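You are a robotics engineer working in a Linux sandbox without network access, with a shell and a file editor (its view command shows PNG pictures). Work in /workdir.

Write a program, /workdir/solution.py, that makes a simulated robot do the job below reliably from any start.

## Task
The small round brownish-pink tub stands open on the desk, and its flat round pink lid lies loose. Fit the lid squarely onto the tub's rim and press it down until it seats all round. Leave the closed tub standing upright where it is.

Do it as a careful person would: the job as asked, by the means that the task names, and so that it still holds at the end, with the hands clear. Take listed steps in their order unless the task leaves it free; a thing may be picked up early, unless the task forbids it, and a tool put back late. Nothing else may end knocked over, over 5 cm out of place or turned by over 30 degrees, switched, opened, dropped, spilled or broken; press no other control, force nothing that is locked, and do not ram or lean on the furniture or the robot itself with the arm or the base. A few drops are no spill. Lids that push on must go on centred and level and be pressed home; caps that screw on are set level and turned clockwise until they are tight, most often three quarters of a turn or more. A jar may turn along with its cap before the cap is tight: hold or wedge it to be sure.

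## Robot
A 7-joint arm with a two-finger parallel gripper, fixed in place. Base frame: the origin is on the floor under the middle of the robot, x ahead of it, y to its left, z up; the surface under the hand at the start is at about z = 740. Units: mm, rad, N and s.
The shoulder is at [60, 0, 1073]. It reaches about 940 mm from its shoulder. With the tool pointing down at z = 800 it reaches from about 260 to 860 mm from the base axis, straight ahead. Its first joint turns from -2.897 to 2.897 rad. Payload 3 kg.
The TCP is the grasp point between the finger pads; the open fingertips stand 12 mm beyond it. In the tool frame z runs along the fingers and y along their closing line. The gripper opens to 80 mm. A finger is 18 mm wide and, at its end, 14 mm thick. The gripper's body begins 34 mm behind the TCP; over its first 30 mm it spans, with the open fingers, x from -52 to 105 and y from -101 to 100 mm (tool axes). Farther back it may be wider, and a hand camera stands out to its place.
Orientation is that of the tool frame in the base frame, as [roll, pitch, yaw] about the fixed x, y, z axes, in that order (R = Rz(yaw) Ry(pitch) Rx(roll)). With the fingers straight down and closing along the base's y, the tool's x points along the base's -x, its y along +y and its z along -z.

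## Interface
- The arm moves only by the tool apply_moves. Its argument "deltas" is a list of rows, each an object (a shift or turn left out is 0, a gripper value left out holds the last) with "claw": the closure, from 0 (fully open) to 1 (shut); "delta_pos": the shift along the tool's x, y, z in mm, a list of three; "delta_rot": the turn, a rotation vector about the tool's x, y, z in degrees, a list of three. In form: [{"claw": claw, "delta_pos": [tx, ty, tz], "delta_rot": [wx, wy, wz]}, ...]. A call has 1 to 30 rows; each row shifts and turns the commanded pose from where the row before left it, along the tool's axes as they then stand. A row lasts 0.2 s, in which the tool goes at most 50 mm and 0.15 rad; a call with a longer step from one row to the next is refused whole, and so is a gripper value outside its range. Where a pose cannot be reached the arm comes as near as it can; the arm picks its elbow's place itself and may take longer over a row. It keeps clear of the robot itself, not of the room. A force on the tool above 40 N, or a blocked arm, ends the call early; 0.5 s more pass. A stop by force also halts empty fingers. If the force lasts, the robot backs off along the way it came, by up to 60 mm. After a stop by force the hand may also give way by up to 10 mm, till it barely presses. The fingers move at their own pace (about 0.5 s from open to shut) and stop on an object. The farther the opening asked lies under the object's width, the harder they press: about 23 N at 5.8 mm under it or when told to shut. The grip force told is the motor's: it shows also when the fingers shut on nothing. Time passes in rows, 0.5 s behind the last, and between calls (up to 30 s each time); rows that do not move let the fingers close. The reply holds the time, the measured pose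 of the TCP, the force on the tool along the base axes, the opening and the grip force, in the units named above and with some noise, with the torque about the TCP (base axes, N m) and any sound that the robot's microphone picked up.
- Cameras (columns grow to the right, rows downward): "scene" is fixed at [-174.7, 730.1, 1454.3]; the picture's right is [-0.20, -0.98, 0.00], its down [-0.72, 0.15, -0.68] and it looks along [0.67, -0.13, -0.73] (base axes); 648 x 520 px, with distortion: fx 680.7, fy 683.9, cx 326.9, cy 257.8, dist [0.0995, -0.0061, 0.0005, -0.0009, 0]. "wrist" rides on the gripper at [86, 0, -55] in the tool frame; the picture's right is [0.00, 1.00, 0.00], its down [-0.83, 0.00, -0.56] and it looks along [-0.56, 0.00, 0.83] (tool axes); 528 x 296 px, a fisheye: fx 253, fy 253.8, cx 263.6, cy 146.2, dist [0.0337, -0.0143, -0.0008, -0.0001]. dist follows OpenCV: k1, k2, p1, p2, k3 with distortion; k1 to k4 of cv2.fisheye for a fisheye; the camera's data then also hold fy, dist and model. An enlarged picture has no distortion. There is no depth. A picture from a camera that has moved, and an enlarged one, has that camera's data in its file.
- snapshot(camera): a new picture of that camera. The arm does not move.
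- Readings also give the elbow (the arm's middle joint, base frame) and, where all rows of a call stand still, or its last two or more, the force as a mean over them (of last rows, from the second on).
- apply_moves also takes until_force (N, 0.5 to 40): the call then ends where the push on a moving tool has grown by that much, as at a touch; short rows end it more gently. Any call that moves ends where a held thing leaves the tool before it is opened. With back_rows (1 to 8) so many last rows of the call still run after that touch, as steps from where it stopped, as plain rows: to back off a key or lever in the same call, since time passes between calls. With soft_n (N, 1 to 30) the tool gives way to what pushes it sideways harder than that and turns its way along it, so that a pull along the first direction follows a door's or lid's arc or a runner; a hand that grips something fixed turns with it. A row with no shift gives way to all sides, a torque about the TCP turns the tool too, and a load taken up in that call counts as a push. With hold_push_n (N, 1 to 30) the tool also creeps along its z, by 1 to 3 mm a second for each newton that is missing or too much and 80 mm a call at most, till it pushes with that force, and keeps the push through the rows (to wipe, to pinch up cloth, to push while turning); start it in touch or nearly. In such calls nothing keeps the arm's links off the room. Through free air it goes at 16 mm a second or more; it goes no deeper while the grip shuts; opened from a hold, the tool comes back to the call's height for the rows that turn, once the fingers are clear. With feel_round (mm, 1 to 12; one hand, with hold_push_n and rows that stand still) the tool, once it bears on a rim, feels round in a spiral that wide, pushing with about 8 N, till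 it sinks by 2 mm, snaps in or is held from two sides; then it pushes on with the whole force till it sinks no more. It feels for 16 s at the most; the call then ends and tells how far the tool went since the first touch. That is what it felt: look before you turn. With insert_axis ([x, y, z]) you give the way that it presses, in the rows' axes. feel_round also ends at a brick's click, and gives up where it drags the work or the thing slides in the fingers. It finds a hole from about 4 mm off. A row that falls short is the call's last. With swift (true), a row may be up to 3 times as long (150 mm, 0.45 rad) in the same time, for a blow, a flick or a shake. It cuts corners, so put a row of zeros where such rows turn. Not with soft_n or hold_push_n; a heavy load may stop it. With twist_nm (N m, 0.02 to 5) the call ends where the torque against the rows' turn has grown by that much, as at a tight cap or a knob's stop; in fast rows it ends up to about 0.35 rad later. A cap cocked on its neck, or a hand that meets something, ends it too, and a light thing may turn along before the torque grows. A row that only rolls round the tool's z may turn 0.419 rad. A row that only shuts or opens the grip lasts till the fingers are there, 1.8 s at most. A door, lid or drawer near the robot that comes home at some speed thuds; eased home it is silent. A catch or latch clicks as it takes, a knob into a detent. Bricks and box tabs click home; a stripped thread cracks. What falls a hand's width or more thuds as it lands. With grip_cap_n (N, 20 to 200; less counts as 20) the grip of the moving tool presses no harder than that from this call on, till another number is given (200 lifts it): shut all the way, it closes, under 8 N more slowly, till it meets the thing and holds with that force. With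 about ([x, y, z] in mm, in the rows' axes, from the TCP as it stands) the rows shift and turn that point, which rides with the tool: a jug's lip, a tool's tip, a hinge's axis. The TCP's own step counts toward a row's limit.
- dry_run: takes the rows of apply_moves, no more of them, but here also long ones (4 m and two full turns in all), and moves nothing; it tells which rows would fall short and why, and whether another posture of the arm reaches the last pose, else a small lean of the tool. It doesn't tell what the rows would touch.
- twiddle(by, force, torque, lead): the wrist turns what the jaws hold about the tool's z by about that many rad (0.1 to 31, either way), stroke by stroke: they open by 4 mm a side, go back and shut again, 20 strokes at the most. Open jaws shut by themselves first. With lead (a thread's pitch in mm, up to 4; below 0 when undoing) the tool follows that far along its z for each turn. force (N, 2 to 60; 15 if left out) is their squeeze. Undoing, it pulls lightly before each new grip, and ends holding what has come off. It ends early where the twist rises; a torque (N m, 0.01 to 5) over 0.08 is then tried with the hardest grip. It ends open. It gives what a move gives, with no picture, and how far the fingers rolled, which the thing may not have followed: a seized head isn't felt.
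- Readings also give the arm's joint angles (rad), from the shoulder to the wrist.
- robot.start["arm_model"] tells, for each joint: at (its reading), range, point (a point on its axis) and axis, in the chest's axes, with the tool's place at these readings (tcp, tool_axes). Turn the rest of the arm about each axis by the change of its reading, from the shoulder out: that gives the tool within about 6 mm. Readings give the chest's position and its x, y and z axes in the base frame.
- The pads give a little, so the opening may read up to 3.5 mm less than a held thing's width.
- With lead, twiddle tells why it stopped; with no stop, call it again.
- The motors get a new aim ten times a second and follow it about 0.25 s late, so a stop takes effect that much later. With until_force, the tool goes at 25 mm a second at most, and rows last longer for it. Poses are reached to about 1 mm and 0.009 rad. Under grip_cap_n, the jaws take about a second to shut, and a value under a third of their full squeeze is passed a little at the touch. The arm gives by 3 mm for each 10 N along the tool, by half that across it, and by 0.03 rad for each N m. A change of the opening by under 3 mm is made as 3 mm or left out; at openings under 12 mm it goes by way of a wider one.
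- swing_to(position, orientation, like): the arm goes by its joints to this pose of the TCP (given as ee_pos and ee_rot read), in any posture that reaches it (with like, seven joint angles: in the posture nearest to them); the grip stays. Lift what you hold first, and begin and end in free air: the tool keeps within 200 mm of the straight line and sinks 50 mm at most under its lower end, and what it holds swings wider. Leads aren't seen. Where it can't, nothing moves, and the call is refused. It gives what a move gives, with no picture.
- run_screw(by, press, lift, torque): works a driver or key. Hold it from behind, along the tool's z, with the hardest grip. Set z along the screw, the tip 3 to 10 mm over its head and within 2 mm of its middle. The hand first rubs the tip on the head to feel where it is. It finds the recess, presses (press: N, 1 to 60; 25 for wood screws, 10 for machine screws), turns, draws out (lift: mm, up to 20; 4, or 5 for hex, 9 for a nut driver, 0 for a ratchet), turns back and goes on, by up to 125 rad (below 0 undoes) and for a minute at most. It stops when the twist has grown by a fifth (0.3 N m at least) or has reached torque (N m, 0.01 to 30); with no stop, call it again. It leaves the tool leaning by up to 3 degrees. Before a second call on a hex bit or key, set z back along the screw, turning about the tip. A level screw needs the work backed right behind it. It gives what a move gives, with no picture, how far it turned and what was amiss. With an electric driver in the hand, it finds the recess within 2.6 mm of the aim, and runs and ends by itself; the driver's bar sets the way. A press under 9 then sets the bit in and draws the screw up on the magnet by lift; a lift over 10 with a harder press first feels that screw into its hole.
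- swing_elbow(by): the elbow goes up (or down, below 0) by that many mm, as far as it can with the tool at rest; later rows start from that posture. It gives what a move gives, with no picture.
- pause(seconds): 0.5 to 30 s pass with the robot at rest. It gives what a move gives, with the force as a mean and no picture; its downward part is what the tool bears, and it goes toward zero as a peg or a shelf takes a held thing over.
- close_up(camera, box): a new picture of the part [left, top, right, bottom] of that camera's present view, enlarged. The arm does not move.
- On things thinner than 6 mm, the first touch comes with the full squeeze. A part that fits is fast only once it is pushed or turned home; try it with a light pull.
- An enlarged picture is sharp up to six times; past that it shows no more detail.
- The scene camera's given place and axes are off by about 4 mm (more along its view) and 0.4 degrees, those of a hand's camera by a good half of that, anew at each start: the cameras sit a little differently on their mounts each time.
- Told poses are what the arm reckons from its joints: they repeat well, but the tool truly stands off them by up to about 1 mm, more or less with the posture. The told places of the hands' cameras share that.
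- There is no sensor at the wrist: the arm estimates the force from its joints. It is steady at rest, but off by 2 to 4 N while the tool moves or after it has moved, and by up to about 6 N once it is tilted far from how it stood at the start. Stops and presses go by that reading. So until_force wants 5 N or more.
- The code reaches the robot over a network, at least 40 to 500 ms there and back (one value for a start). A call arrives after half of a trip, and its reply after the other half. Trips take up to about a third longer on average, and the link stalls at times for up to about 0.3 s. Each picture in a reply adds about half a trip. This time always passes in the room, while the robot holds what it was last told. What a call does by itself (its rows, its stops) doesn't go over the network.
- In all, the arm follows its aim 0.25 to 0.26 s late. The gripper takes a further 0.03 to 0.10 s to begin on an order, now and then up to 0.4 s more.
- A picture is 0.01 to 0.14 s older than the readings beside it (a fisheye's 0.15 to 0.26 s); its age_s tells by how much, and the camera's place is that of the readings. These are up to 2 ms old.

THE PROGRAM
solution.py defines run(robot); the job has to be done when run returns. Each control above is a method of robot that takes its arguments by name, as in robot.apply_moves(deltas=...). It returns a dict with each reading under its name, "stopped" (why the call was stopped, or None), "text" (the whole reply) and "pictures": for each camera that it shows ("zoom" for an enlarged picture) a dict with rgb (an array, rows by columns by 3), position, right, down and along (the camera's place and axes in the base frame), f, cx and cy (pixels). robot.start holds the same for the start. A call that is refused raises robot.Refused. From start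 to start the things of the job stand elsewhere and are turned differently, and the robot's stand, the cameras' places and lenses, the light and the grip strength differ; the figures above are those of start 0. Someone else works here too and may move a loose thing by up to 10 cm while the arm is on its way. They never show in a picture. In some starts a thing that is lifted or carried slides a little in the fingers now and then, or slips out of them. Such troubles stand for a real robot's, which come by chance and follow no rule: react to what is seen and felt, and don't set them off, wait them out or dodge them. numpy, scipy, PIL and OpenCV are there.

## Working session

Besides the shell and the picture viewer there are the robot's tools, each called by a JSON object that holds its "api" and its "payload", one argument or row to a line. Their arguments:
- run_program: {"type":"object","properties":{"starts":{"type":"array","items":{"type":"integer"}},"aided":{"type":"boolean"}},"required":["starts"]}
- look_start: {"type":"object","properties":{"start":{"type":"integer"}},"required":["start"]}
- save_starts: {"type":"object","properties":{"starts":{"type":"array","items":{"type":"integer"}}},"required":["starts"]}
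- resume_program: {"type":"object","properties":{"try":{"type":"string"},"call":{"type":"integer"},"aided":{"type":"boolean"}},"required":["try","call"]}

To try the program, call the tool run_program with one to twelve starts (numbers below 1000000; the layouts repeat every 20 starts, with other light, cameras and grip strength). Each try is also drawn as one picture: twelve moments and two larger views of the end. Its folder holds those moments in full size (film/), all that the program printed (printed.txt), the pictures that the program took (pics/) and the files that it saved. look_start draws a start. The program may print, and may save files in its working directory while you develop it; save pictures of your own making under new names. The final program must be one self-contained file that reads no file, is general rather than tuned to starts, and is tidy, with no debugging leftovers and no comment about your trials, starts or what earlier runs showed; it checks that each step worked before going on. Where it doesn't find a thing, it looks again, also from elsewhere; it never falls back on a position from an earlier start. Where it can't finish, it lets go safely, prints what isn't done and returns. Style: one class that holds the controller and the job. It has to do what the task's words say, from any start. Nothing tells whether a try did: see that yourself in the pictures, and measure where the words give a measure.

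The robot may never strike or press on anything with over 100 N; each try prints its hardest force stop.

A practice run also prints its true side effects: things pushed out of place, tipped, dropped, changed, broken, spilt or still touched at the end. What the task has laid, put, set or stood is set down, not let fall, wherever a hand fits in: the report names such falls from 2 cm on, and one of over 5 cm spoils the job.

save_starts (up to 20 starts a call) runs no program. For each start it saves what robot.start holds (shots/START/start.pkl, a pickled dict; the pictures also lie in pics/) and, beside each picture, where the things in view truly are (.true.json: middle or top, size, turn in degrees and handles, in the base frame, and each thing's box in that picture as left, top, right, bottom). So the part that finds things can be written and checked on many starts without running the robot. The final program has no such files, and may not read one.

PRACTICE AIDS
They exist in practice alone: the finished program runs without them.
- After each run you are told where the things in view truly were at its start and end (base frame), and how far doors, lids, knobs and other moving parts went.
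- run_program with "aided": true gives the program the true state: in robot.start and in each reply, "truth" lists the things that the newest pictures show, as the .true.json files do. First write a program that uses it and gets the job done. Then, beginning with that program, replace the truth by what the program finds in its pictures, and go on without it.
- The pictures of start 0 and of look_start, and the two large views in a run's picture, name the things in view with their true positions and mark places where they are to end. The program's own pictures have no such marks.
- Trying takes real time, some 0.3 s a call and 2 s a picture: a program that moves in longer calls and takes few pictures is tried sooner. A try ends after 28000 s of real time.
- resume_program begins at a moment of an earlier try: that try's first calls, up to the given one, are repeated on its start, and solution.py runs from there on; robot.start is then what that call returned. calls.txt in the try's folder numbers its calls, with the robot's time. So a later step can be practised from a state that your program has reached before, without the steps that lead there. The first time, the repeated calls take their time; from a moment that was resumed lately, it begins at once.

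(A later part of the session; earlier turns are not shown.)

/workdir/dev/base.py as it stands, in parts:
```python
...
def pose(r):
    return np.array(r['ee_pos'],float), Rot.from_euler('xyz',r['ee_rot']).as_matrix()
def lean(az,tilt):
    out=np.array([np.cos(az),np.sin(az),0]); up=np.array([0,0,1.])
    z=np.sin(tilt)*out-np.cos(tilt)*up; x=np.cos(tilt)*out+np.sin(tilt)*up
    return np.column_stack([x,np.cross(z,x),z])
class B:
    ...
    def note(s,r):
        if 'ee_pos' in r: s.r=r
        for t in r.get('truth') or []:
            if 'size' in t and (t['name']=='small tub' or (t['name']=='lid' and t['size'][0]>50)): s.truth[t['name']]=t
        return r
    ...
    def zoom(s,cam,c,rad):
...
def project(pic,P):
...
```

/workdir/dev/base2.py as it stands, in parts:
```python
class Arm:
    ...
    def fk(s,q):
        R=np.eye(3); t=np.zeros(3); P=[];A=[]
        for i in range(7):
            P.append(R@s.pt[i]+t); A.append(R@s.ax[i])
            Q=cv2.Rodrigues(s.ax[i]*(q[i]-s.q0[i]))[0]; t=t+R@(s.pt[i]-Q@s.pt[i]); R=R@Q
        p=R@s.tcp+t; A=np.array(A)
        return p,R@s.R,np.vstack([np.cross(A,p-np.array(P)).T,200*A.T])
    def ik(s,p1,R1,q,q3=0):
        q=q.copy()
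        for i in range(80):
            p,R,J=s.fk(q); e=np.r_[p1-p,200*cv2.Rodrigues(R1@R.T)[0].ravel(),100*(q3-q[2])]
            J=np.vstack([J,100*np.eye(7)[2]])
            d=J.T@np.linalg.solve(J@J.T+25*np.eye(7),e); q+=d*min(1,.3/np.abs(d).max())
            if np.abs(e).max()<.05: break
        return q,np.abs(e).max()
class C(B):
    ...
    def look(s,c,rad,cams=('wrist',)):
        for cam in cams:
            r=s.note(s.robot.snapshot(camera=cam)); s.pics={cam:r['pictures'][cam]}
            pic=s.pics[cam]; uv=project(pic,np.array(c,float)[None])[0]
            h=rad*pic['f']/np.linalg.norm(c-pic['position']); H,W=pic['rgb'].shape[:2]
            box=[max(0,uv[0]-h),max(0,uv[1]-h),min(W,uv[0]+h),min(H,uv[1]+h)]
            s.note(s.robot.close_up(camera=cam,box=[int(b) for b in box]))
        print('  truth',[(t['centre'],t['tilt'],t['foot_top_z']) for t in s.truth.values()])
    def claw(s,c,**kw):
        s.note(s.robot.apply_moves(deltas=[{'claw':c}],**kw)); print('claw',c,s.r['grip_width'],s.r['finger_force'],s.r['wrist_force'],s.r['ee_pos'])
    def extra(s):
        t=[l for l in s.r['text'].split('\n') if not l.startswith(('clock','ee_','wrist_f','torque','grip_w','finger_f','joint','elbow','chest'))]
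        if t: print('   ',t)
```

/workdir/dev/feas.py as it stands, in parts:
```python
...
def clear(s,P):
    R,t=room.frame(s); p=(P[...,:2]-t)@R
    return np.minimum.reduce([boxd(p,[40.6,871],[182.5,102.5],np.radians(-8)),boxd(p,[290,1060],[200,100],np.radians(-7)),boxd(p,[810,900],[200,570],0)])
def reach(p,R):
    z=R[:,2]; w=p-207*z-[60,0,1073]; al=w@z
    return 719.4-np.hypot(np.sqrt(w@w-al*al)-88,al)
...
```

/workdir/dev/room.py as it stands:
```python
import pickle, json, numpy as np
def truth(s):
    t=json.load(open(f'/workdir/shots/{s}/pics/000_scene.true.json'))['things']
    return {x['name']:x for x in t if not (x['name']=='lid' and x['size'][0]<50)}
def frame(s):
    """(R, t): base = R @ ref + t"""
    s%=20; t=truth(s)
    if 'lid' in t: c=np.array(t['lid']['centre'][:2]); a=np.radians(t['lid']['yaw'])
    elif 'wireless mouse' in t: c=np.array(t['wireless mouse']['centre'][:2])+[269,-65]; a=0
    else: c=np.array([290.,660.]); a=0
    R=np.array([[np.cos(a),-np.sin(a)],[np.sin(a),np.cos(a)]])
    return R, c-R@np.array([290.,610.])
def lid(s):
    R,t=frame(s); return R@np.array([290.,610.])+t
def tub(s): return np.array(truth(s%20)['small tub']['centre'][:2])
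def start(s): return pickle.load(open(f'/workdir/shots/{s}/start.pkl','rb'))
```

{"api": "run_program", "payload": {
  "starts": [1],
  "aided": true
}}

```text
start 1: the program ran to its end; ended at 70 s after 54 calls; force stops 0; side effects: none; picture: runs/003_start1/film.png
truly, at the start (base frame, mm): small tub middle [356.0, 724.0, 756.0], turned -77.0 degrees; lid middle [290.0, 610.0, 745.0], turned 0.0 degrees; middle front fan rotor middle [192.0, 823.0, 988.0], turned to -0.0 degrees (shut 0.0, open 360.0); glass side door middle [22.0, 766.0, 1027.0], turned to -0.0 degrees (shut 0.0, open 110.0); wire nippers middle [396.0, 594.0, 746.0], turned 0.0 degrees; wire nippers handle middle [417.0, 582.0, 746.0], turned to -0.0 degrees (shut 0.0, open 32.0); case screw middle [386.0, 669.0, 743.0], turned 0.0 degrees; bottom front fan rotor middle [192.0, 822.0, 869.0], turned to -0.0 degrees (shut 0.0, open 360.0); right mouse button middle [35.0, 701.0, 766.0], slid to -0.0 (shut 0.0, open 1.0); wireless mouse middle [21.0, 675.0, 761.0], turned -1.0 degrees; scroll wheel middle [21.0, 706.0, 767.0], turned to -0.0 degrees (shut 0.0, open 360.0); left mouse button middle [7.0, 702.0, 766.0], slid to -0.0 (shut 0.0, open 1.0)
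truly, at the end (base frame, mm): small tub middle [358.0, 728.0, 756.0], turned -78.0 degrees; lid middle [358.0, 728.0, 770.0], turned 0.0 degrees; case screw middle [386.0, 669.0, 743.0], turned 0.0 degrees; small pliers middle [446.0, 799.0, 747.0], turned 0.0 degrees; wire nippers middle [396.0, 594.0, 746.0], turned 0.0 degrees; small pliers handle middle [479.0, 791.0, 754.0], turned to 0.0 degrees (shut 0.0, open 32.0); combination pliers middle [499.0, 794.0, 746.0], turned 0.0 degrees; wire nippers handle middle [417.0, 582.0, 746.0], turned to -0.0 degrees (shut 0.0, open 32.0); long-handled pliers handle middle [460.0, 852.0, 745.0], turned to 0.0 degrees (shut 0.0, open 32.0); combination pliers handle middle [521.0, 771.0, 746.0], turned to 0.0 degrees (shut 0.0, open 32.0); bottom front fan rotor middle [192.0, 822.0, 869.0], turned to -0.0 degrees (shut 0.0, open 360.0); long screwdriver middle [549.0, 802.0, 753.0], turned -175.0 degrees; long-handled pliers middle [455.0, 900.0, 745.0], turned 0.0 degrees; front panel plug middle [404.0, 957.0, 820.0], turned -7.0 degrees; middle front fan rotor middle [192.0, 823.0, 988.0], turned to -0.0 degrees (shut 0.0, open 360.0); front panel lead middle [404.0, 957.0, 943.0]
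truly, parts that move: middle front fan rotor turns from 0 (shut) to 360 (open) degrees: -0 at the start, -0 to -0 on the way, -0 at the end; glass side door turns from 0 (shut) to 110 (open) degrees: -0 at the start, -0 to -0 on the way, -0 at the end; wire nippers handle turns from 0 (shut) to 32 (open) degrees: -0 at the start, -0 to -0 on the way, -0 at the end; bottom front fan rotor turns from 0 (shut) to 360 (open) degrees: -0 at the start, -0 to -0 on the way, -0 at the end; right mouse button slides from 0 (shut) to 1 (open) mm: -0 at the start, -0 to -0 on the way, -0 at the end; scroll wheel turns from 0 (shut) to 360 (open) degrees: -0 at the start, -0 to -0 on the way, -0 at the end; left mouse button slides from 0 (shut) to 1 (open) mm: -0 at the start, -0 to -0 on the way, -0 at the end; small pliers handle turns from 0 (shut) to 32 (open) degrees: 0 at the start, 0 to 0 on the way, 0 at the end
err [-0.6  0.1 -0.2] [ 0.   -0.07  0.16] q [1.068, 0.998, 0.093, 1.389, 1.223, 0.532, 1.237] F [-1.4, -1.0, -2.1] w 57.4 None t 41.7
    ['mean force: [-1.47, -0.85, -2.16]']
go [356.8 722.1 784.8] err [ 0.4 -0.3 -0.1] [-0.16  0.48 -0.07] q [1.068, 1.002, 0.089, 1.386, 1.222, 0.536, 1.25] F [-1.5, -0.7, -2.6] w 57.4 None t 43.5
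    ['mean force: [-1.57, -0.72, -2.51]']
go [356.8 722.1 783.3] err [-0.3  0.6  0.2] [ 0.07 -0.22 -0.06] q [1.068, 1.005, 0.096, 1.386, 1.229, 0.522, 1.234] F [-1.7, -0.6, -2.3] w 57.4 None t 45.3
    ['mean force: [-1.61, -0.56, -2.35]']
go [356.8 722.1 781.8] err [ 0.3 -0.1  0.7] [ 0.16 -0.14 -0.02] q [1.065, 1.005, 0.096, 1.386, 1.23, 0.524, 1.23] F [-1.6, -0.1, 0.6] w 57.4 None t 47.0
    ['mean force: [-1.82, -0.12, 0.02]']
go [356.8 722.1 780.3] err [0.3 0.2 2.1] [-0.19 -0.06 -0.16] q [1.086, 1.007, 0.066, 1.381, 1.244, 0.538, 1.237] F [-1.6, -0.2, 3.9] w 57.4 None t 48.8
    ['mean force: [-1.59, -0.43, 3.9]']
go [356.8 722.1 778.8] err [0.4 0.3 3.4] [0.29 0.28 0.26] q [1.079, 1.011, 0.073, 1.377, 1.248, 0.548, 1.227] F [-1.6, -0.3, 8.1] w 57.4 None t 50.7
    ['mean force: [-1.65, -0.26, 8.13]']
go [356.8 722.1 777.3] err [0.2 0.6 4.2] [ 0.11 -0.02 -0.13] q [1.082, 1.012, 0.073, 1.377, 1.25, 0.536, 1.23] F [-2.6, -2.0, 15.0] w 57.4 None t 52.5
    ['mean force: [-2.72, -2.1, 14.96]', 'heard: snap']
go [356.8 722.1 775.8] err [0.5 0.8 5.6] [ 0.38 -0.08 -0.18] q [1.08, 1.014, 0.077, 1.375, 1.251, 0.534, 1.223] F [-3.1, -2.4, 24.5] w 57.4 None t 54.3
    ['mean force: [-3.36, -2.82, 24.47]']
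go [356.8 722.1 774.3] err [0.8 0.8 4.5] [ 0.57 -0.09  0.32] q [1.075, 1.021, 0.079, 1.367, 1.25, 0.541, 1.216] F [-2.7, -0.3, 29.6] w 57.4 None t 56.1
    ['mean force: [-2.87, -0.3, 29.66]']
go [356.8 722.1 772.8] err [0.8 0.8 4.8] [ 0.11 -0.33 -0.01] q [1.08, 1.025, 0.075, 1.365, 1.246, 0.532, 1.225] F [-2.7, -0.7, 37.5] w 57.6 None t 57.9
    ['mean force: [-2.85, -0.76, 37.37]']
  truth [([357.0, 725.0, 755.0], 0, [740.0, 771.0]), ([357.0, 725.0, 770.0], 0, [765.0, 775.0])]
go [357.6 722.9 778.1] err [ 0.4  0.1 -0.6] [-0.08 -0.01 -0.27] q [1.082, 1.026, 0.072, 1.363, 1.241, 0.538, 1.239] F [-1.7, -0.8, 35.7] w 57.6 None t 62.5
claw 0 79.6 0.0 [-1.2, -0.7, -2.6] [359.2, 723.7, 777.5]
go [356.8 722.1 824.8] err [ -4.7  -3.4 -24.6] [-1.33  0.32 -0.31] q [1.091, 0.953, 0.065, 1.431, 1.208, 0.541, 1.288] F [-0.8, -0.5, -3.0] w 79.6 None t 66.7
  truth [([358.0, 728.0, 756.0], 0, [740.0, 771.0]), ([358.0, 728.0, 770.0], 0, [765.0, 775.0])]
```

```bash
cd /workdir/runs/003_start1; cut -c1-190 printed.txt | head -32; python3 -c "
from PIL import Image
import glob
fs=sorted(glob.glob('pics/*zoom.png')); print(fs)
im=Image.new('RGB',(400*5,400*3))
for i,f in enumerate(fs):
    a=Image.open(f); a.thumbnail((400,400)); im.paste(a,((i%5)*400,(i//5)*400))
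im.save('/workdir/tmp.png')"
```

```text
swing [1.16 0.58 0.   1.97 1.59 0.54 0.91] [1.014, 0.586, 0.166, 1.97, 1.532, 0.464, 0.911] None
go [290.8 608.1 834.8] err [ 0.3  0.1 -0. ] [-0.08 -0.01  0.08] q [1.014, 0.586, 0.166, 1.969, 1.527, 0.466, 0.915] F [-2.3, -0.5, -1.0] w 80.0 None t 5.0
  truth [([356.0, 724.0, 756.0], 0, [740.0, 771.0]), ([290.0, 610.0, 745.0], 0, [740.0, 749.0])]
go [290.8 608.1 794.8] err [0.3 0.2 0.3] [ 0.25 -0.05 -0.32] q [0.998, 0.682, 0.183, 1.92, 1.611, 0.449, 0.805] F [-2.0, 0.3, -1.4] w 80.0 None t 7.8
go [290.8 608.1 759.8] err [ 0.  -0.3 -0.3] [-0.03  0.01  0.25] q [0.991, 0.768, 0.19, 1.871, 1.648, 0.447, 0.733] F [-1.7, -0.2, -1.7] w 80.0 None t 9.5
  truth [([356.0, 724.0, 756.0], 0, [740.0, 771.0]), ([290.0, 610.0, 745.0], 0, [740.0, 749.0])]
go [290.8 608.1 750.8] err [-0.1 -0.4  4.5] [-0.03  0.01  0.25] q [0.99, 0.78, 0.192, 1.864, 1.651, 0.447, 0.726] F [-1.8, -0.6, -0.9] w 80.0 stopped in row 8: the force on the tool changed 
    ["stopped in row 8: the force on the tool changed by as much as was asked; the commanded pose now lies on the row's line, as far along as the tool got"]
[290.6, 607.9, 755.3] [-2.0, -0.5, -1.5]
go [290.8 608.1 756. ] err [-0.2 -0.2 -0.7] [-0.03  0.01 -0.22] q [0.99, 0.78, 0.194, 1.864, 1.663, 0.44, 0.723] F [-1.7, -0.3, -1.9] w 80.0 None t 18.1
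claw 1 57.4 31.5 [-1.9, -0.8, -2.1] [291.0, 608.3, 755.9]
  truth [([356.0, 724.0, 756.0], 0, [740.0, 771.0]), ([290.0, 610.0, 745.0], 0, [740.0, 750.0])]
go [290.8 608.1 799.8] err [ 0.2 -0.3 -1. ] [-0.03  0.01 -0.22] q [0.988, 0.672, 0.197, 1.927, 1.593, 0.442, 0.819] F [-1.9, -0.5, -3.0] w 57.4 None t 24.7
  truth [([356.0, 724.0, 756.0], 0, [740.0, 771.0]), ([290.0, 610.0, 788.0], 0, [783.0, 793.0])]
go [381.9 662.2 799.8] err [-0.9  0.2  1. ] [ 0.11 -0.02  0.16] q [0.984, 0.855, 0.094, 1.599, 1.297, 0.564, 1.096] F [-2.1, -0.5, -2.5] w 57.4 None t 29.9
  truth [([356.0, 724.0, 756.0], 0, [740.0, 771.0]), ([380.0, 664.0, 789.0], 0, [784.0, 794.0])]
go [356.8 722.1 799.8] err [ 0.   0.7 -0.7] [-0.01 -0.02  0.21] q [1.073, 0.972, 0.082, 1.403, 1.216, 0.541, 1.257] F [-1.1, -0.6, -2.6] w 57.4 None t 33.2
go [356.8 722.1 789.8] err [ 0.2 -0.1  0.2] [ 0.   -0.07 -0.36] q [1.07, 0.988, 0.091, 1.398, 1.227, 0.527, 1.243] F [-0.9, -0.4, -2.1] w 57.4 None t 35.0
  truth [([356.0, 724.0, 756.0], 0, [740.0, 771.0]), ([356.0, 724.0, 779.0], 0, [774.0, 784.0])]
go [356.8 722.1 787.8] err [ 0.3 -0.3  0.4] [ 0.   -0.07  0.16] q [1.068, 0.995, 0.091, 1.393, 1.222, 0.534, 1.239] F [-1.4, -0.4, -2.0] w 57.4 None t 39.9
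    ['mean force: [-1.41, -0.42, -1.9]']
go [356.8 722.1 786.3] err [-0.6  0.1 -0.2] [ 0.   -0.07  0.16] q [1.068, 0.998, 0.093, 1.389, 1.223, 0.532, 1.237] F [-1.4, -1.0, -2.1] w 57.4 None t 41.7
    ['mean force: [-1.47, -0.85, -2.16]']
go [356.8 722.1 784.8] err [ 0.4 -0.3 -0.1] [-0.16  0.48 -0.07] q [1.068, 1.002, 0.089, 1.386, 1.222, 0.536, 1.25] F [-1.5, -0.7, -2.6] w 57.4 None t 43.5
    ['mean force: [-1.57, -0.72, -2.51]']
go [356.8 722.1 783.3] err [-0.3  0.6  0.2] [ 0.07 -0.22 -0.06] q [1.068, 1.005, 0.096, 1.386, 1.229, 0.522, 1.234] F [-1.7, -0.6, -2.3] w 57.4 None t 45.3
    ['mean force: [-1.61, -0.56, -2.35]']
go [356.8 722.1 781.8] err [ 0.3 -0.1  0.7] [ 0.16 -0.14 -0.02] q [1.065, 1.005, 0.096, 1.386, 1.23, 0.524, 1.23] F [-1.6, -0.1, 0.6] w 57.4 None t 47.0
    ['mean force: [-1.82, -0.12, 0.02]']
go [356.8 722.1 780.3] err [0.3 0.2 2.1] [-0.19 -0.06 -0.16] q [1.086, 1.007, 0.066, 1.381, 1.244, 0.538, 1.237] F [-1.6, -0.2, 3.9] w 57.4 None t 48.8
    ['mean force: [-1.59, -0.43, 3.9]']
go [356.8 722.1 778.8] err [0.4 0.3 3.4] [0.29 0.28 0.26] q [1.079, 1.011, 0.073, 1.377, 1.248, 0.548, 1.227] F [-1.6, -0.3, 8.1] w 57.4 None t 50.7
['pics/005_zoom.png', 'pics/009_zoom.png', 'pics/012_zoom.png', 'pics/019_zoom.png', 'pics/021_zoom.png', 'pics/024_zoom.png', 'pics/026_zoom.png', 'pics/029_zoom.png', 'pics/034_zoom.png', 'pics/036_zoom.png', 'pics/052_zoom.png', 'pics/054_zoom.png', 'pics/060_zoom.png', 'pics/062_zoom.png']
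```

View /workdir/tmp.png

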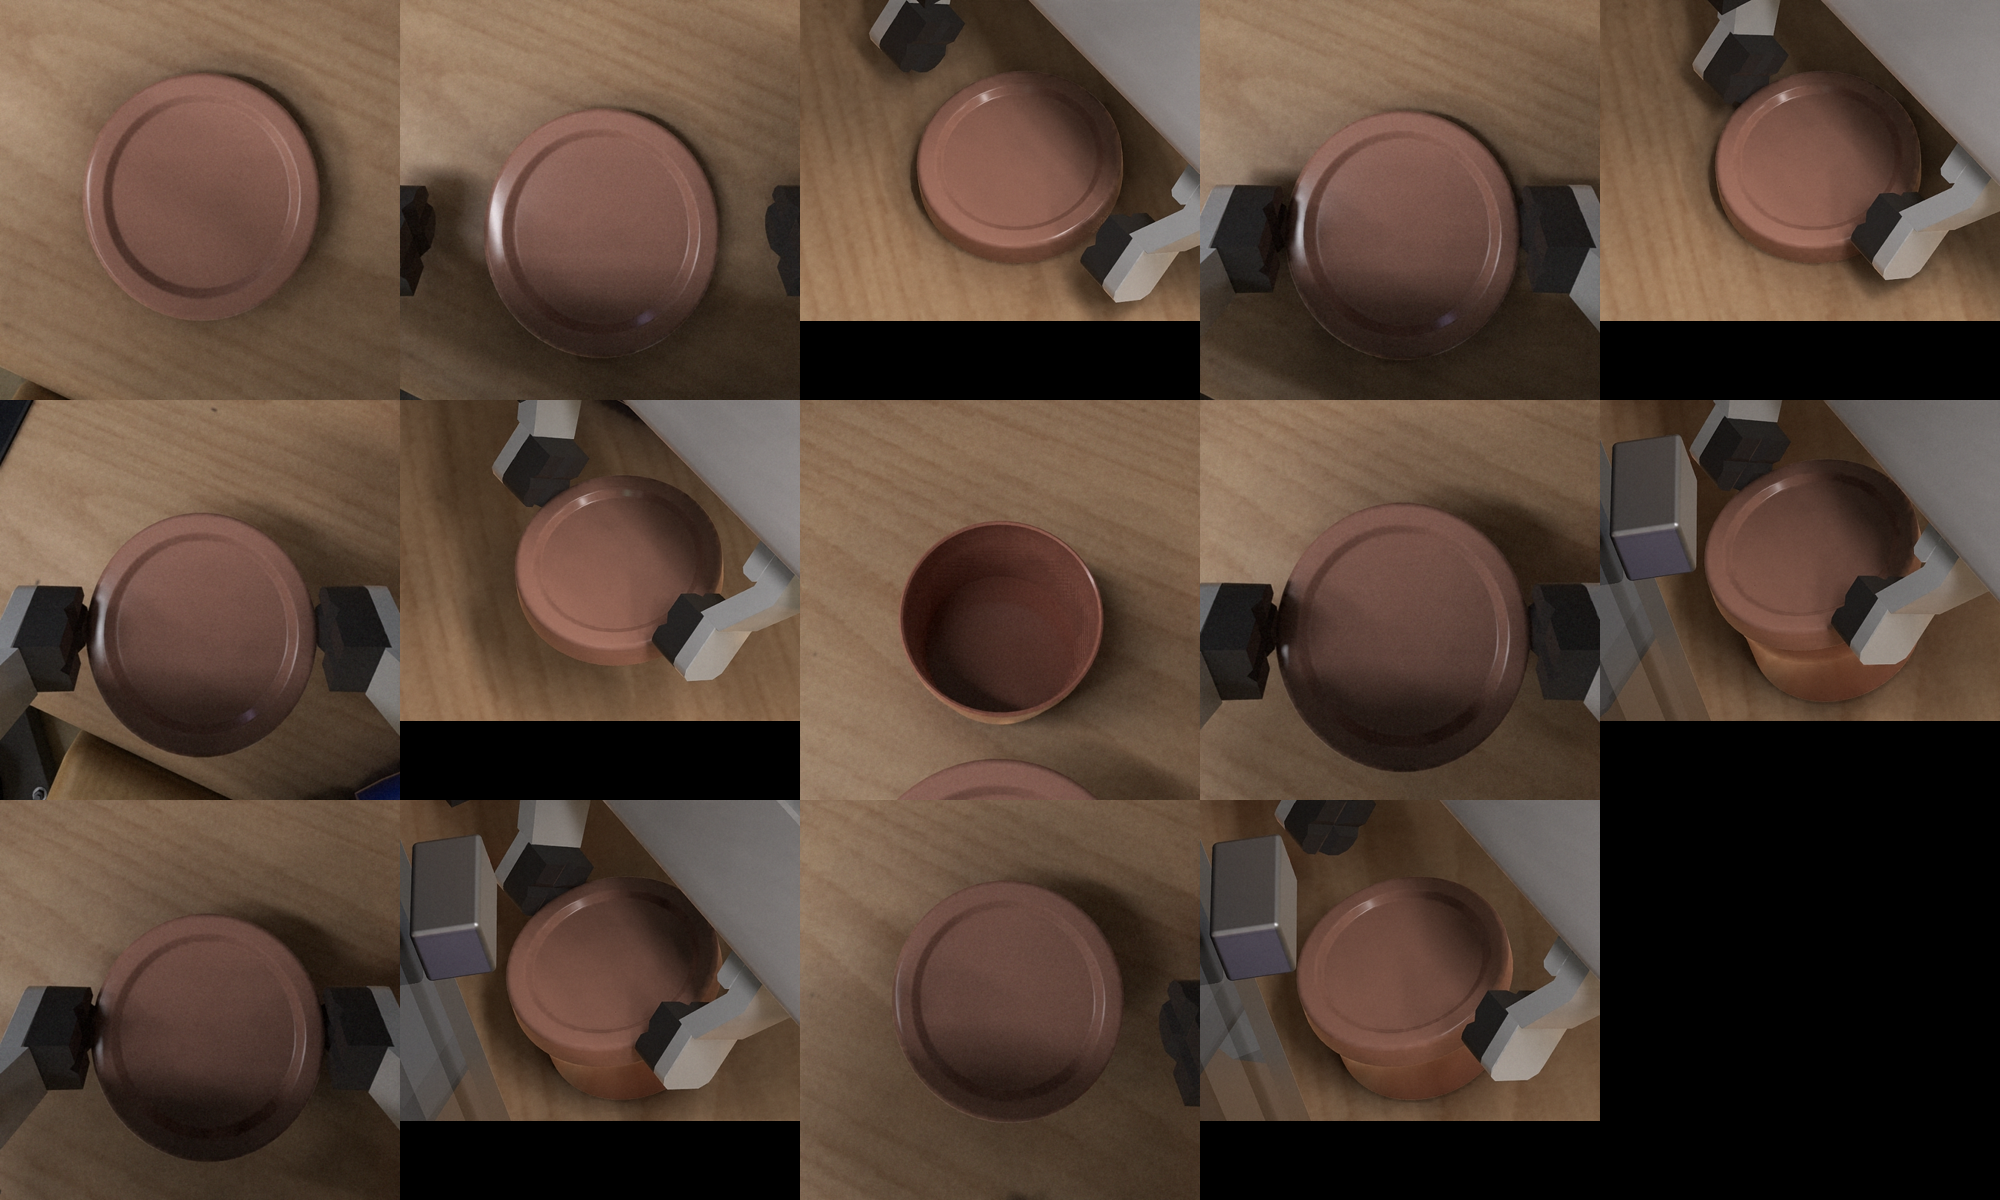

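```bash
cd /workdir
sed -n 20,30p runs/003_start1/calls.txt
cat > dev/base3.py <<'EOF'
class D(C):
    def __init__(s,robot):
        C.__init__(s,robot); s.cmd=pose(s.r); s.quiet=False
    def go(s,p1,R1=None,step=40,hold=0,**kw):
        p0,R0=s.cmd; p1=np.array(p1,float)
        if R1 is None: R1=R0
        rows=s.rows(p0,R0,p1,R1,step)+[{}]*hold
        s.cmd=(p1,R1)
        for i in range(0,len(rows),30):
            s.note(s.robot.apply_moves(deltas=rows[i:i+30],**kw))
            if s.r['stopped']: s.cmd=pose(s.r); break
        p,R=pose(s.r)
        heard=[l for l in s.r['text'].split('\n') if 'heard' in l]
        if not s.quiet or heard or s.r['stopped']: print('go',np.round(p1,1),'err',np.round(p-p1,1),'F',s.r['wrist_force'],'T',s.r['torque'],'w',s.r['grip_width'],(s.r['stopped'] or '')[:50],heard)
        return s.r
    def swing(s,q1):
        q0=np.array(s.r['joint angles']); p0,R0=s.cmd; rows=[]
        for t in np.linspace(0,1,15)[1:]:
            p,R,_=s.arm.fk(q0+t*(q1-q0)); rows+=s.rows(p0,R0,p,R,45,.145); p0,R0=p,R
        for i in range(0,len(rows),30): s.note(s.robot.apply_moves(deltas=rows[i:i+30]))
        s.cmd=(p0,R0)
        print('swing',np.round(q1,2),s.r['joint angles'],s.r['stopped'])
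    def tell(s):
        s.note(s.robot.snapshot(camera='wrist')); print('  truth',[(t['centre'],t['tilt'],t['foot_top_z']) for t in s.truth.values()])
EOF
cat dev/base.py dev/base2.py dev/base3.py > solution.py; cat >> solution.py <<'EOF'
def run(robot):
    b=D(robot); p,R=b.cmd; f=np.r_[R[:2,2],0]/np.hypot(*R[:2,2]); y=R[:,1]
    for off in (5*f,3*f,2*y):
        print('offset',off.round(1)); b.quiet=True
        b.go(np.r_[(p+off)[:2],795],step=10); b.go(np.r_[(p+off)[:2],790],step=5); b.quiet=False
        for z in np.arange(788,765,-1.5):
            b.go(np.r_[(p+off)[:2],z],hold=2)
            if 'heard' in b.r['text'] or b.r['wrist_force'][2]>16: break
        snapped='heard' in b.r['text']
        b.tell()
        if snapped: break
        b.go(np.r_[(p+off)[:2],795],step=5); b.tell()
EOF
```

```text
20 25.2 s snapshot
21 25.9 s close_up
22 26.7 s snapshot
23 27.4 s close_up
24 29.9 s apply_moves
25 30.4 s snapshot
26 31.1 s close_up
27 33.2 s apply_moves
28 35.0 s apply_moves
29 35.5 s snapshot
30 36.2 s close_up
```

{"api": "resume_program", "payload": {
  "try": "runs/003_start1",
  "call": 28,
  "aided": true
}}

```text
start 1: the program ran to its end; ended at 77 s after 28 calls; force stops 0; side effects: flux tub/cap is still touched; picture: runs/004_start1/film.png
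truly, at the start (base frame, mm): small tub middle [356.0, 724.0, 756.0], turned -77.0 degrees; lid middle [290.0, 610.0, 745.0], turned 0.0 degrees; middle front fan rotor middle [192.0, 823.0, 988.0], turned to -0.0 degrees (shut 0.0, open 360.0); glass side door middle [22.0, 766.0, 1027.0], turned to -0.0 degrees (shut 0.0, open 110.0); wire nippers middle [396.0, 594.0, 746.0], turned 0.0 degrees; wire nippers handle middle [417.0, 582.0, 746.0], turned to -0.0 degrees (shut 0.0, open 32.0); case screw middle [386.0, 669.0, 743.0], turned 0.0 degrees; bottom front fan rotor middle [192.0, 822.0, 869.0], turned to -0.0 degrees (shut 0.0, open 360.0); right mouse button middle [35.0, 701.0, 766.0], slid to -0.0 (shut 0.0, open 1.0); wireless mouse middle [21.0, 675.0, 761.0], turned -1.0 degrees; scroll wheel middle [21.0, 706.0, 767.0], turned to -0.0 degrees (shut 0.0, open 360.0); left mouse button middle [7.0, 702.0, 766.0], slid to -0.0 (shut 0.0, open 1.0)
truly, at the end (base frame, mm): small tub middle [357.0, 727.0, 756.0], turned -75.0 degrees; lid middle [356.0, 727.0, 770.0], turned 0.0 degrees; small pliers middle [446.0, 799.0, 747.0], turned 0.0 degrees; wire nippers middle [396.0, 594.0, 746.0], turned 0.0 degrees; small pliers handle middle [479.0, 791.0, 754.0], turned to 0.0 degrees (shut 0.0, open 32.0); combination pliers middle [499.0, 794.0, 746.0], turned 0.0 degrees; wire nippers handle middle [417.0, 582.0, 746.0], turned to -0.0 degrees (shut 0.0, open 32.0); long-handled pliers handle middle [460.0, 852.0, 745.0], turned to 0.0 degrees (shut 0.0, open 32.0); combination pliers handle middle [521.0, 771.0, 746.0], turned to 0.0 degrees (shut 0.0, open 32.0); long screwdriver middle [549.0, 802.0, 753.0], turned -175.0 degrees; long-handled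 pliers middle [455.0, 900.0, 745.0], turned 0.0 degrees; bottom front fan rotor middle [192.0, 822.0, 869.0], turned to -0.0 degrees (shut 0.0, open 360.0); front panel plug middle [404.0, 957.0, 820.0], turned -7.0 degrees; tape roll middle [546.0, 929.0, 746.0], turned 0.0 degrees; middle front fan rotor middle [192.0, 823.0, 988.0], turned to -0.0 degrees (shut 0.0, open 360.0); front panel lead middle [404.0, 957.0, 943.0]
truly, parts that move: middle front fan rotor turns from 0 (shut) to 360 (open) degrees: -0 at the start, -0 to -0 on the way, -0 at the end; glass side door turns from 0 (shut) to 110 (open) degrees: -0 at the start, -0 to -0 on the way, -0 at the end; wire nippers handle turns from 0 (shut) to 32 (open) degrees: -0 at the start, -0 to -0 on the way, -0 at the end; bottom front fan rotor turns from 0 (shut) to 360 (open) degrees: -0 at the start, -0 to -0 on the way, -0 at the end; right mouse button slides from 0 (shut) to 1 (open) mm: -0 at the start, -0 to -0 on the way, -0 at the end; scroll wheel turns from 0 (shut) to 360 (open) degrees: -0 at the start, -0 to -0 on the way, -0 at the end; left mouse button slides from 0 (shut) to 1 (open) mm: -0 at the start, -0 to -0 on the way, -0 at the end; small pliers handle turns from 0 (shut) to 32 (open) degrees: 0 at the start, 0 to 0 on the way, 0 at the end
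offset [-1.9  4.6  0. ]
go [355.  726.5 788. ] err [ 0.  -0.1  0. ] F [-1.1, -1.3, -1.5] T [0.05, -0.12, -0.32] w 57.4  []
go [355.  726.5 786.5] err [ 0.1 -0.   0.6] F [-1.4, -1.1, 0.0] T [0.09, -0.13, -0.39] w 57.4  []
go [355.  726.5 785. ] err [ 0.2 -0.   2. ] F [-1.6, -1.4, 2.7] T [0.01, -0.11, -0.38] w 57.4  []
go [355.  726.5 783.5] err [0.3 0.2 3.2] F [-2.0, -1.9, 4.3] T [0.0, -0.12, -0.39] w 57.4  []
go [355.  726.5 782. ] err [0.3 0.8 4.3] F [-2.1, -1.8, 7.0] T [0.03, -0.09, -0.35] w 57.4  []
go [355.  726.5 780.5] err [0.5 0.8 5.4] F [-1.5, -1.0, 8.4] T [0.1, -0.01, -0.4] w 57.4  []
go [355.  726.5 779. ] err [0.6 0.6 5.4] F [-2.2, -1.5, 8.0] T [0.14, 0.05, -0.33] w 57.4  []
go [355.  726.5 777.5] err [0.9 0.5 6.9] F [-2.4, -1.8, 10.3] T [0.13, 0.08, -0.35] w 57.4  []
go [355.  726.5 776. ] err [1.1 0.6 8.3] F [-2.7, -2.0, 11.8] T [0.11, 0.11, -0.34] w 57.4  []
go [355.  726.5 774.5] err [1.1 0.9 9.4] F [-2.4, -2.9, 14.8] T [0.1, 0.11, -0.33] w 57.4  []
go [355.  726.5 773. ] err [ 1.2  1.4 10.8] F [-2.5, -3.5, 16.4] T [0.11, 0.15, -0.33] w 57.4  []
  truth [([357.0, 725.0, 755.0], 0, [740.0, 771.0]), ([356.0, 730.0, 773.0], 11, [761.0, 785.0])]
go [355.  726.5 795. ] err [ 0.2 -0.2 -0.4] F [-1.6, -1.5, -2.2] T [0.41, -0.13, -0.34] w 57.4  []
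  truth [([356.0, 723.0, 756.0], 0, [740.0, 771.0]), ([355.0, 728.0, 783.0], 11, [771.0, 795.0])]
offset [-1.1  2.8  0. ]
go [355.8 724.7 788. ] err [ 0.3  0.1 -0.4] F [-1.2, -0.6, -1.1] T [0.23, -0.03, -0.39] w 57.4  []
go [355.8 724.7 786.5] err [0.4 0.3 0.3] F [-0.5, 0.5, 0.3] T [0.28, -0.16, -0.15] w 57.4  []
go [355.8 724.7 785. ] err [0.6 0.3 0.9] F [-1.5, -0.3, 1.5] T [0.36, -0.12, -0.24] w 57.4  []
go [355.8 724.7 783.5] err [ 0.4 -0.1  1.8] F [-1.4, -0.2, 2.0] T [0.37, -0.09, -0.3] w 57.4  []
go [355.8 724.7 782. ] err [0.6 0.2 2.4] F [-2.0, -0.9, 3.9] T [0.22, -0.01, -0.32] w 57.4  []
go [355.8 724.7 780.5] err [ 0.6 -0.2  2.9] F [-1.1, -1.1, 4.3] T [0.28, 0.13, -0.24] w 57.4  []
go [355.8 724.7 779. ] err [0.7 0.2 3.9] F [-0.7, -1.6, 5.8] T [0.26, 0.04, -0.17] w 57.4  []
go [355.8 724.7 777.5] err [ 1.1 -0.4  4.5] F [-0.5, -1.4, 7.5] T [0.29, -0.01, -0.16] w 57.4  []
go [355.8 724.7 776. ] err [1.5 0.  5.3] F [-1.0, -1.9, 8.7] T [0.31, -0.1, -0.22] w 57.4  ['heard: snap']
  truth [([357.0, 727.0, 756.0], 0, [740.0, 771.0]), ([356.0, 727.0, 770.0], 0, [765.0, 775.0])]
```

```bash
cd /workdir
cat dev/base.py dev/base2.py dev/base3.py > solution.py; cat >> solution.py <<'EOF'
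def run(robot):
    b=D(robot); p,R=b.cmd; f=np.r_[R[:2,2],0]/np.hypot(*R[:2,2]); y=R[:,1]
    xy=np.array([356.8,722.1])
    b.go(np.r_[xy,784],step=3,hold=2)
    b.go(np.r_[xy,764],step=1,until_force=16); b.extra(); b.tell()
    b.go(np.r_[xy,790],step=2,hold=2); b.tell()
    b.go(np.r_[xy,781.3],step=2,hold=2); b.claw(0); b.tell()
    b.go(np.r_[xy,810],step=10); b.claw(1); b.tell()
    c=np.array(b.truth['lid']['centre']); tip=R@[-9,0,12]
    b.quiet=True
    for off in (0*f,20*f,-20*f,17*y,-17*y):
        q=(c+off-tip)[:2]; print('press',off.round())
        b.go(np.r_[q,800],step=15); b.go(np.r_[q,792],step=5,hold=2)
        b.go(np.r_[q,770],step=1,until_force=18); print(b.r['ee_pos'],b.r['wrist_force']); b.extra()
        b.go(np.r_[q,800],step=8); b.tell()
    b.go(np.r_[xy,860]); b.look(c,45,('wrist','scene'))
EOF
```

```text
(no output)
```

{"api": "resume_program", "payload": {
  "try": "runs/003_start1",
  "call": 28,
  "aided": true
}}

```text
start 1: the program ran to its end; ended at 104 s after 41 calls; force stops 0; side effects: none; picture: runs/005_start1/film.png
truly, at the start (base frame, mm): small tub middle [356.0, 724.0, 756.0], turned -77.0 degrees; lid middle [290.0, 610.0, 745.0], turned 0.0 degrees; middle front fan rotor middle [192.0, 823.0, 988.0], turned to -0.0 degrees (shut 0.0, open 360.0); glass side door middle [22.0, 766.0, 1027.0], turned to -0.0 degrees (shut 0.0, open 110.0); wire nippers middle [396.0, 594.0, 746.0], turned 0.0 degrees; wire nippers handle middle [417.0, 582.0, 746.0], turned to -0.0 degrees (shut 0.0, open 32.0); case screw middle [386.0, 669.0, 743.0], turned 0.0 degrees; bottom front fan rotor middle [192.0, 822.0, 869.0], turned to -0.0 degrees (shut 0.0, open 360.0); right mouse button middle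 [35.0, 701.0, 766.0], slid to -0.0 (shut 0.0, open 1.0); wireless mouse middle [21.0, 675.0, 761.0], turned -1.0 degrees; scroll wheel middle [21.0, 706.0, 767.0], turned to -0.0 degrees (shut 0.0, open 360.0); left mouse button middle [7.0, 702.0, 766.0], slid to -0.0 (shut 0.0, open 1.0)
truly, at the end (base frame, mm): small tub middle [356.0, 725.0, 756.0], turned -77.0 degrees; lid middle [356.0, 725.0, 770.0], turned 0.0 degrees; case screw middle [386.0, 669.0, 743.0], turned 0.0 degrees; small pliers middle [446.0, 799.0, 747.0], turned 0.0 degrees; wire nippers middle [396.0, 594.0, 746.0], turned 0.0 degrees; small pliers handle middle [479.0, 791.0, 754.0], turned to 0.0 degrees (shut 0.0, open 32.0); combination pliers middle [499.0, 794.0, 746.0], turned 0.0 degrees; wire nippers handle middle [417.0, 582.0, 746.0], turned to -0.0 degrees (shut 0.0, open 32.0); bottom front fan rotor middle [192.0, 822.0, 869.0], turned to -0.0 degrees (shut 0.0, open 360.0); long-handled pliers handle middle [460.0, 852.0, 745.0], turned to 0.0 degrees (shut 0.0, open 32.0); combination pliers handle middle [521.0, 771.0, 746.0], turned to 0.0 degrees (shut 0.0, open 32.0); long screwdriver middle [549.0, 802.0, 753.0], turned -175.0 degrees; long-handled pliers middle [455.0, 900.0, 745.0], turned 0.0 degrees; middle front fan rotor middle [192.0, 823.0, 988.0], turned to -0.0 degrees (shut 0.0, open 360.0); front panel plug middle [404.0, 957.0, 820.0], turned -7.0 degrees; front panel lead middle [404.0, 957.0, 943.0]
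truly, parts that move: middle front fan rotor turns from 0 (shut) to 360 (open) degrees: -0 at the start, -0 to -0 on the way, -0 at the end; glass side door turns from 0 (shut) to 110 (open) degrees: -0 at the start, -0 to -0 on the way, -0 at the end; wire nippers handle turns from 0 (shut) to 32 (open) degrees: -0 at the start, -0 to -0 on the way, -0 at the end; bottom front fan rotor turns from 0 (shut) to 360 (open) degrees: -0 at the start, -0 to -0 on the way, -0 at the end; right mouse button slides from 0 (shut) to 1 (open) mm: -0 at the start, -0 to -0 on the way, -0 at the end; scroll wheel turns from 0 (shut) to 360 (open) degrees: -0 at the start, -0 to -0 on the way, -0 at the end; left mouse button slides from 0 (shut) to 1 (open) mm: -0 at the start, -0 to -0 on the way, -0 at the end; small pliers handle turns from 0 (shut) to 32 (open) degrees: 0 at the start, 0 to 0 on the way, 0 at the end
[([355.0, 723.0, 756.0], 0, [740.0, 771.0]), ([355.0, 723.0, 770.0], 0, [765.0, 775.0])]
press [-0.  0.  0.]
go [355.8 721.  770. ] err [-0.1  0.7 20. ] F [-2.2, -0.2, -0.1] T [0.26, -0.17, -0.49] w 0.0 stopped in row 14: the force on the tool changed b []
[355.7, 721.7, 790.0] [-2.2, -0.2, -0.1]
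    ["stopped in row 14: the force on the tool changed by as much as was asked; the commanded pose now lies on the row's line, as far along as the tool got"]
  truth [([356.0, 724.0, 756.0], 0, [740.0, 771.0]), ([356.0, 724.0, 770.0], 0, [765.0, 775.0])]
press [-8. 18.  0.]
go [348.2 739.5 770. ] err [-0.2  0.6 20. ] F [-1.4, 0.0, -0.1] T [0.27, -0.06, -0.28] w 0.0 stopped in row 15: the force on the tool changed b []
[348.0, 740.1, 790.0] [-1.4, 0.0, -0.1]
    ["stopped in row 15: the force on the tool changed by as much as was asked; the commanded pose now lies on the row's line, as far along as the tool got"]
  truth [([356.0, 724.0, 756.0], 0, [740.0, 771.0]), ([356.0, 724.0, 770.0], 0, [765.0, 775.0])]
press [  8. -18.  -0.]
go [363.4 702.5 770. ] err [ 0.4 -1.3 19.8] F [-1.6, 0.3, 0.0] T [0.08, -0.28, -0.41] w 0.0 stopped in row 14: the force on the tool changed b []
[363.8, 701.2, 789.8] [-1.6, 0.3, 0.0]
    ["stopped in row 14: the force on the tool changed by as much as was asked; the commanded pose now lies on the row's line, as far along as the tool got"]
  truth [([356.0, 724.0, 756.0], 0, [740.0, 771.0]), ([356.0, 724.0, 770.0], 0, [765.0, 775.0])]
press [16.  6.  0.]
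go [371.5 727.5 770. ] err [-0.   0.3 20.1] F [-1.3, 0.3, 1.8] T [-0.03, -0.1, -0.38] w 0.0 stopped in row 14: the force on the tool changed b []
[371.5, 727.8, 790.1] [-1.3, 0.3, 1.8]
    ["stopped in row 14: the force on the tool changed by as much as was asked; the commanded pose now lies on the row's line, as far along as the tool got"]
  truth [([356.0, 724.0, 756.0], 0, [740.0, 771.0]), ([356.0, 724.0, 770.0], 0, [765.0, 775.0])]
press [-16.  -6.  -0.]
go [340.1 714.6 770. ] err [-0.2  0.5 19.9] F [-1.7, -1.0, 0.7] T [0.38, -0.16, -0.34] w 0.0 stopped in row 14: the force on the tool changed b []
[339.9, 715.1, 789.9] [-1.7, -1.0, 0.7]
    ["stopped in row 14: the force on the tool changed by as much as was asked; the commanded pose now lies on the row's line, as far along as the tool got"]
  truth [([356.0, 725.0, 756.0], 0, [740.0, 771.0]), ([356.0, 725.0, 770.0], 0, [765.0, 775.0])]
  truth [([356.0, 725.0, 756.0], 0, [740.0, 771.0]), ([356.0, 725.0, 770.0], 0, [765.0, 775.0])]
```

```bash
cd /workdir; cut -c1-200 runs/005_start1/printed.txt | head -16; sed -n 1,8p runs/005_start1/calls.txt;  cat runs/005_start1/calls.txt | tail -12
```

```text
go [356.8 722.1 784. ] err [ 0.1  0.  -0.1] F [-0.8, -0.5, -1.6] T [0.23, -0.2, -0.14] w 57.4  []
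go [356.8 722.1 764. ] err [ 1.1  0.6 17.5] F [-1.1, -0.8, -0.8] T [0.24, -0.13, -0.22] w 57.4 stopped in row 14: the force on the tool changed b ['heard: snap']
    ['heard: snap', "stopped in row 14: the force on the tool changed by as much as was asked; the commanded pose now lies on the row's line, as far along as the tool got"]
  truth [([357.0, 725.0, 756.0], 0, [740.0, 771.0]), ([357.0, 725.0, 770.0], 0, [765.0, 775.0])]
go [356.8 722.1 790. ] err [-0.7 -0.5 -0.5] F [-1.2, -0.4, -2.9] T [0.29, -0.11, -0.16] w 57.4  []
  truth [([355.0, 723.0, 763.0], 0, [748.0, 779.0]), ([355.0, 724.0, 778.0], 0, [773.0, 783.0])]
go [356.8 722.1 781.3] err [-0.7 -0.7  0.3] F [-0.8, 0.2, -0.7] T [0.13, -0.13, -0.12] w 57.4  []
claw 0 80.0 0.1 [-1.3, 0.2, -1.1] [356.2, 721.5, 780.3]
  truth [([355.0, 723.0, 756.0], 0, [740.0, 771.0]), ([355.0, 723.0, 770.0], 0, [765.0, 775.0])]
go [356.8 722.1 810. ] err [-0.8 -0.6 -1. ] F [-1.4, -0.9, -2.8] T [0.11, -0.06, -0.24] w 80.0  []
claw 1 0.0 24.3 [-1.3, -1.0, -2.6] [356.3, 721.6, 809.3]
  truth [([355.0, 723.0, 756.0], 0, [740.0, 771.0]), ([355.0, 723.0, 770.0], 0, [765.0, 775.0])]
press [-0.  0.  0.]
go [355.8 721.  770. ] err [-0.1  0.7 20. ] F [-2.2, -0.2, -0.1] T [0.26, -0.17, -0.49] w 0.0 stopped in row 14: the force on the tool changed b []
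[355.7, 721.7, 790.0] [-2.2, -0.2, -0.1]
    ["stopped in row 14: the force on the tool changed by as much as was asked; the commanded pose now lies on the row's line, as far along as the tool got"]
1 3.6 s apply_moves
2 5.0 s apply_moves
3 5.5 s snapshot
4 6.2 s close_up
5 7.8 s apply_moves
6 9.5 s apply_moves
7 9.9 s snapshot
8 10.6 s close_up
58 89.2 s apply_moves
59 89.7 s snapshot
60 91.5 s apply_moves
61 93.4 s apply_moves
62 97.3 s apply_moves
63 98.7 s apply_moves
64 99.2 s snapshot
65 100.8 s apply_moves
66 101.4 s snapshot
67 102.1 s close_up
68 102.8 s snapshot
69 103.6 s close_up
```

```bash
cd /workdir
python3 - <<'EOF'
import sys; sys.path.insert(0,'/workdir/dev')
import room, feas, numpy as np
from base import lean
plan={}
for s in range(20):
    tub=room.tub(s); az=np.arctan2(tub[1],tub[0]-60); best=(-99,)
    for dp in list(range(-70,-24,5))+list(range(25,75,5)):
        R=lean(az+np.radians(dp),np.radians(40)); f=np.r_[R[:2,2],0]/np.hypot(*R[:2,2])
        p=np.r_[tub,800]-65*f; m=min(feas.reach(p,R),feas.clear(s,feas.HP@R.T+p).min())
        if m>best[0]: best=(m,dp)
    plan[s]=(list(map(float,room.lid(s))),list(map(float,tub)),best[1]); print(s,best)
open('/workdir/dev/plan.txt','w').write('PLAN='+repr(plan)+'\n')
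EOF
cat dev/base.py dev/base2.py dev/base3.py dev/plan.txt > solution.py; cat >> solution.py <<'EOF'
import pickle
def run(robot):
    b=D(robot); b.quiet=True; data=[]
    t=np.array(b.truth['small tub']['centre'][:2])
    lid,tub,dp=min(PLAN.values(),key=lambda v:np.linalg.norm(v[1]-t)); lid=np.r_[lid,745]; tub=np.r_[tub,760]
    def keep(tag,r,cam):
        b.note(r); data.append(dict(tag=tag,pic=r['pictures'][cam],pose=pose(b.r),truth={k:v['centre'] for k,v in b.truth.items()})); return r['pictures'][cam]
    def snap(tag): return keep(tag,robot.snapshot(camera='wrist'),'wrist')
    def zoom(tag,cam,pic,c,rad):
        uv=project(pic,np.array(c,float)[None])[0]; h=rad*pic['f']/np.linalg.norm(c-pic['position']); H,W=pic['rgb'].shape[:2]
        box=[int(v) for v in (max(0,uv[0]-h),max(0,uv[1]-h),min(W,uv[0]+h),min(H,uv[1]+h))]
        if box[2]-box[0]>8 and box[3]-box[1]>8: keep(tag,robot.close_up(camera=cam,box=box),'zoom')
    sc=keep('scene',robot.start,'scene'); keep('start',robot.start,'wrist')
    zoom('zscene_lid','scene',sc,lid,60); zoom('zscene_tub','scene',sc,tub,60)
    az=np.arctan2(lid[1],lid[0]-60); out=np.array([np.cos(az),np.sin(az),0]); sg=np.sign(dp)
    R=lean(az+sg*np.radians(35),np.radians(40)); A=np.r_[lid[:2],940]-130*out
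    q,e=b.arm.ik(A,R,np.array([az,.3,0,2.2,1.5*sg,.6,1.0*sg])); b.swing(q); b.go(A,R); snap('A')
    b.go(np.r_[lid[:2],930],R); snap('B')
    if 'lid' in b.truth: lid=np.array(b.truth['lid']['centre'])
    b.go(np.r_[lid[:2],815],R); zoom('zlid','wrist',snap('D'),lid,50)
    b.go(np.r_[lid[:2],880],R)
    az=np.arctan2(tub[1],tub[0]-60); R=lean(az+np.radians(dp),np.radians(40)); f=np.r_[R[:2,2],0]/np.hypot(*R[:2,2])
    b.go(np.r_[(lid[:2]+tub[:2])/2,880]-80*f,R)
    b.go(np.r_[tub[:2],880]-80*f,R); snap('C')
    b.go(np.r_[tub[:2],800]-65*f,R); pic=snap('E'); zoom('ztub','wrist',pic,np.array(b.truth['small tub']['centre']),50)
    print(b.r['joint angles'])
    pickle.dump(data,open('data.pkl','wb'))
EOF
```

```text
0 (np.float64(84.19314587025326), 25)
1 (np.float64(124.54981643565304), 30)
2 (np.float64(95.8509473267909), 45)
3 (np.float64(81.11788124537392), 60)
4 (np.float64(69.97028238045664), 60)
5 (np.float64(109.09613069573558), 50)
6 (np.float64(91.78934955101663), 45)
7 (np.float64(109.35858969117612), 65)
8 (np.float64(111.21753618513031), 40)
9 (np.float64(128.61486423698727), 40)
10 (np.float64(123.7789585830993), 45)
11 (np.float64(115.88664122023002), -55)
12 (np.float64(91.92116001479808), 50)
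13 (np.float64(79.98908457923937), 40)
14 (np.float64(120.53457307347777), 50)
15 (np.float64(111.41329250432125), 25)
16 (np.float64(41.04004988341421), 40)
17 (np.float64(117.53471902663344), 35)
18 (np.float64(81.93097535713162), 30)
19 (np.float64(126.15462195886968), 45)
```

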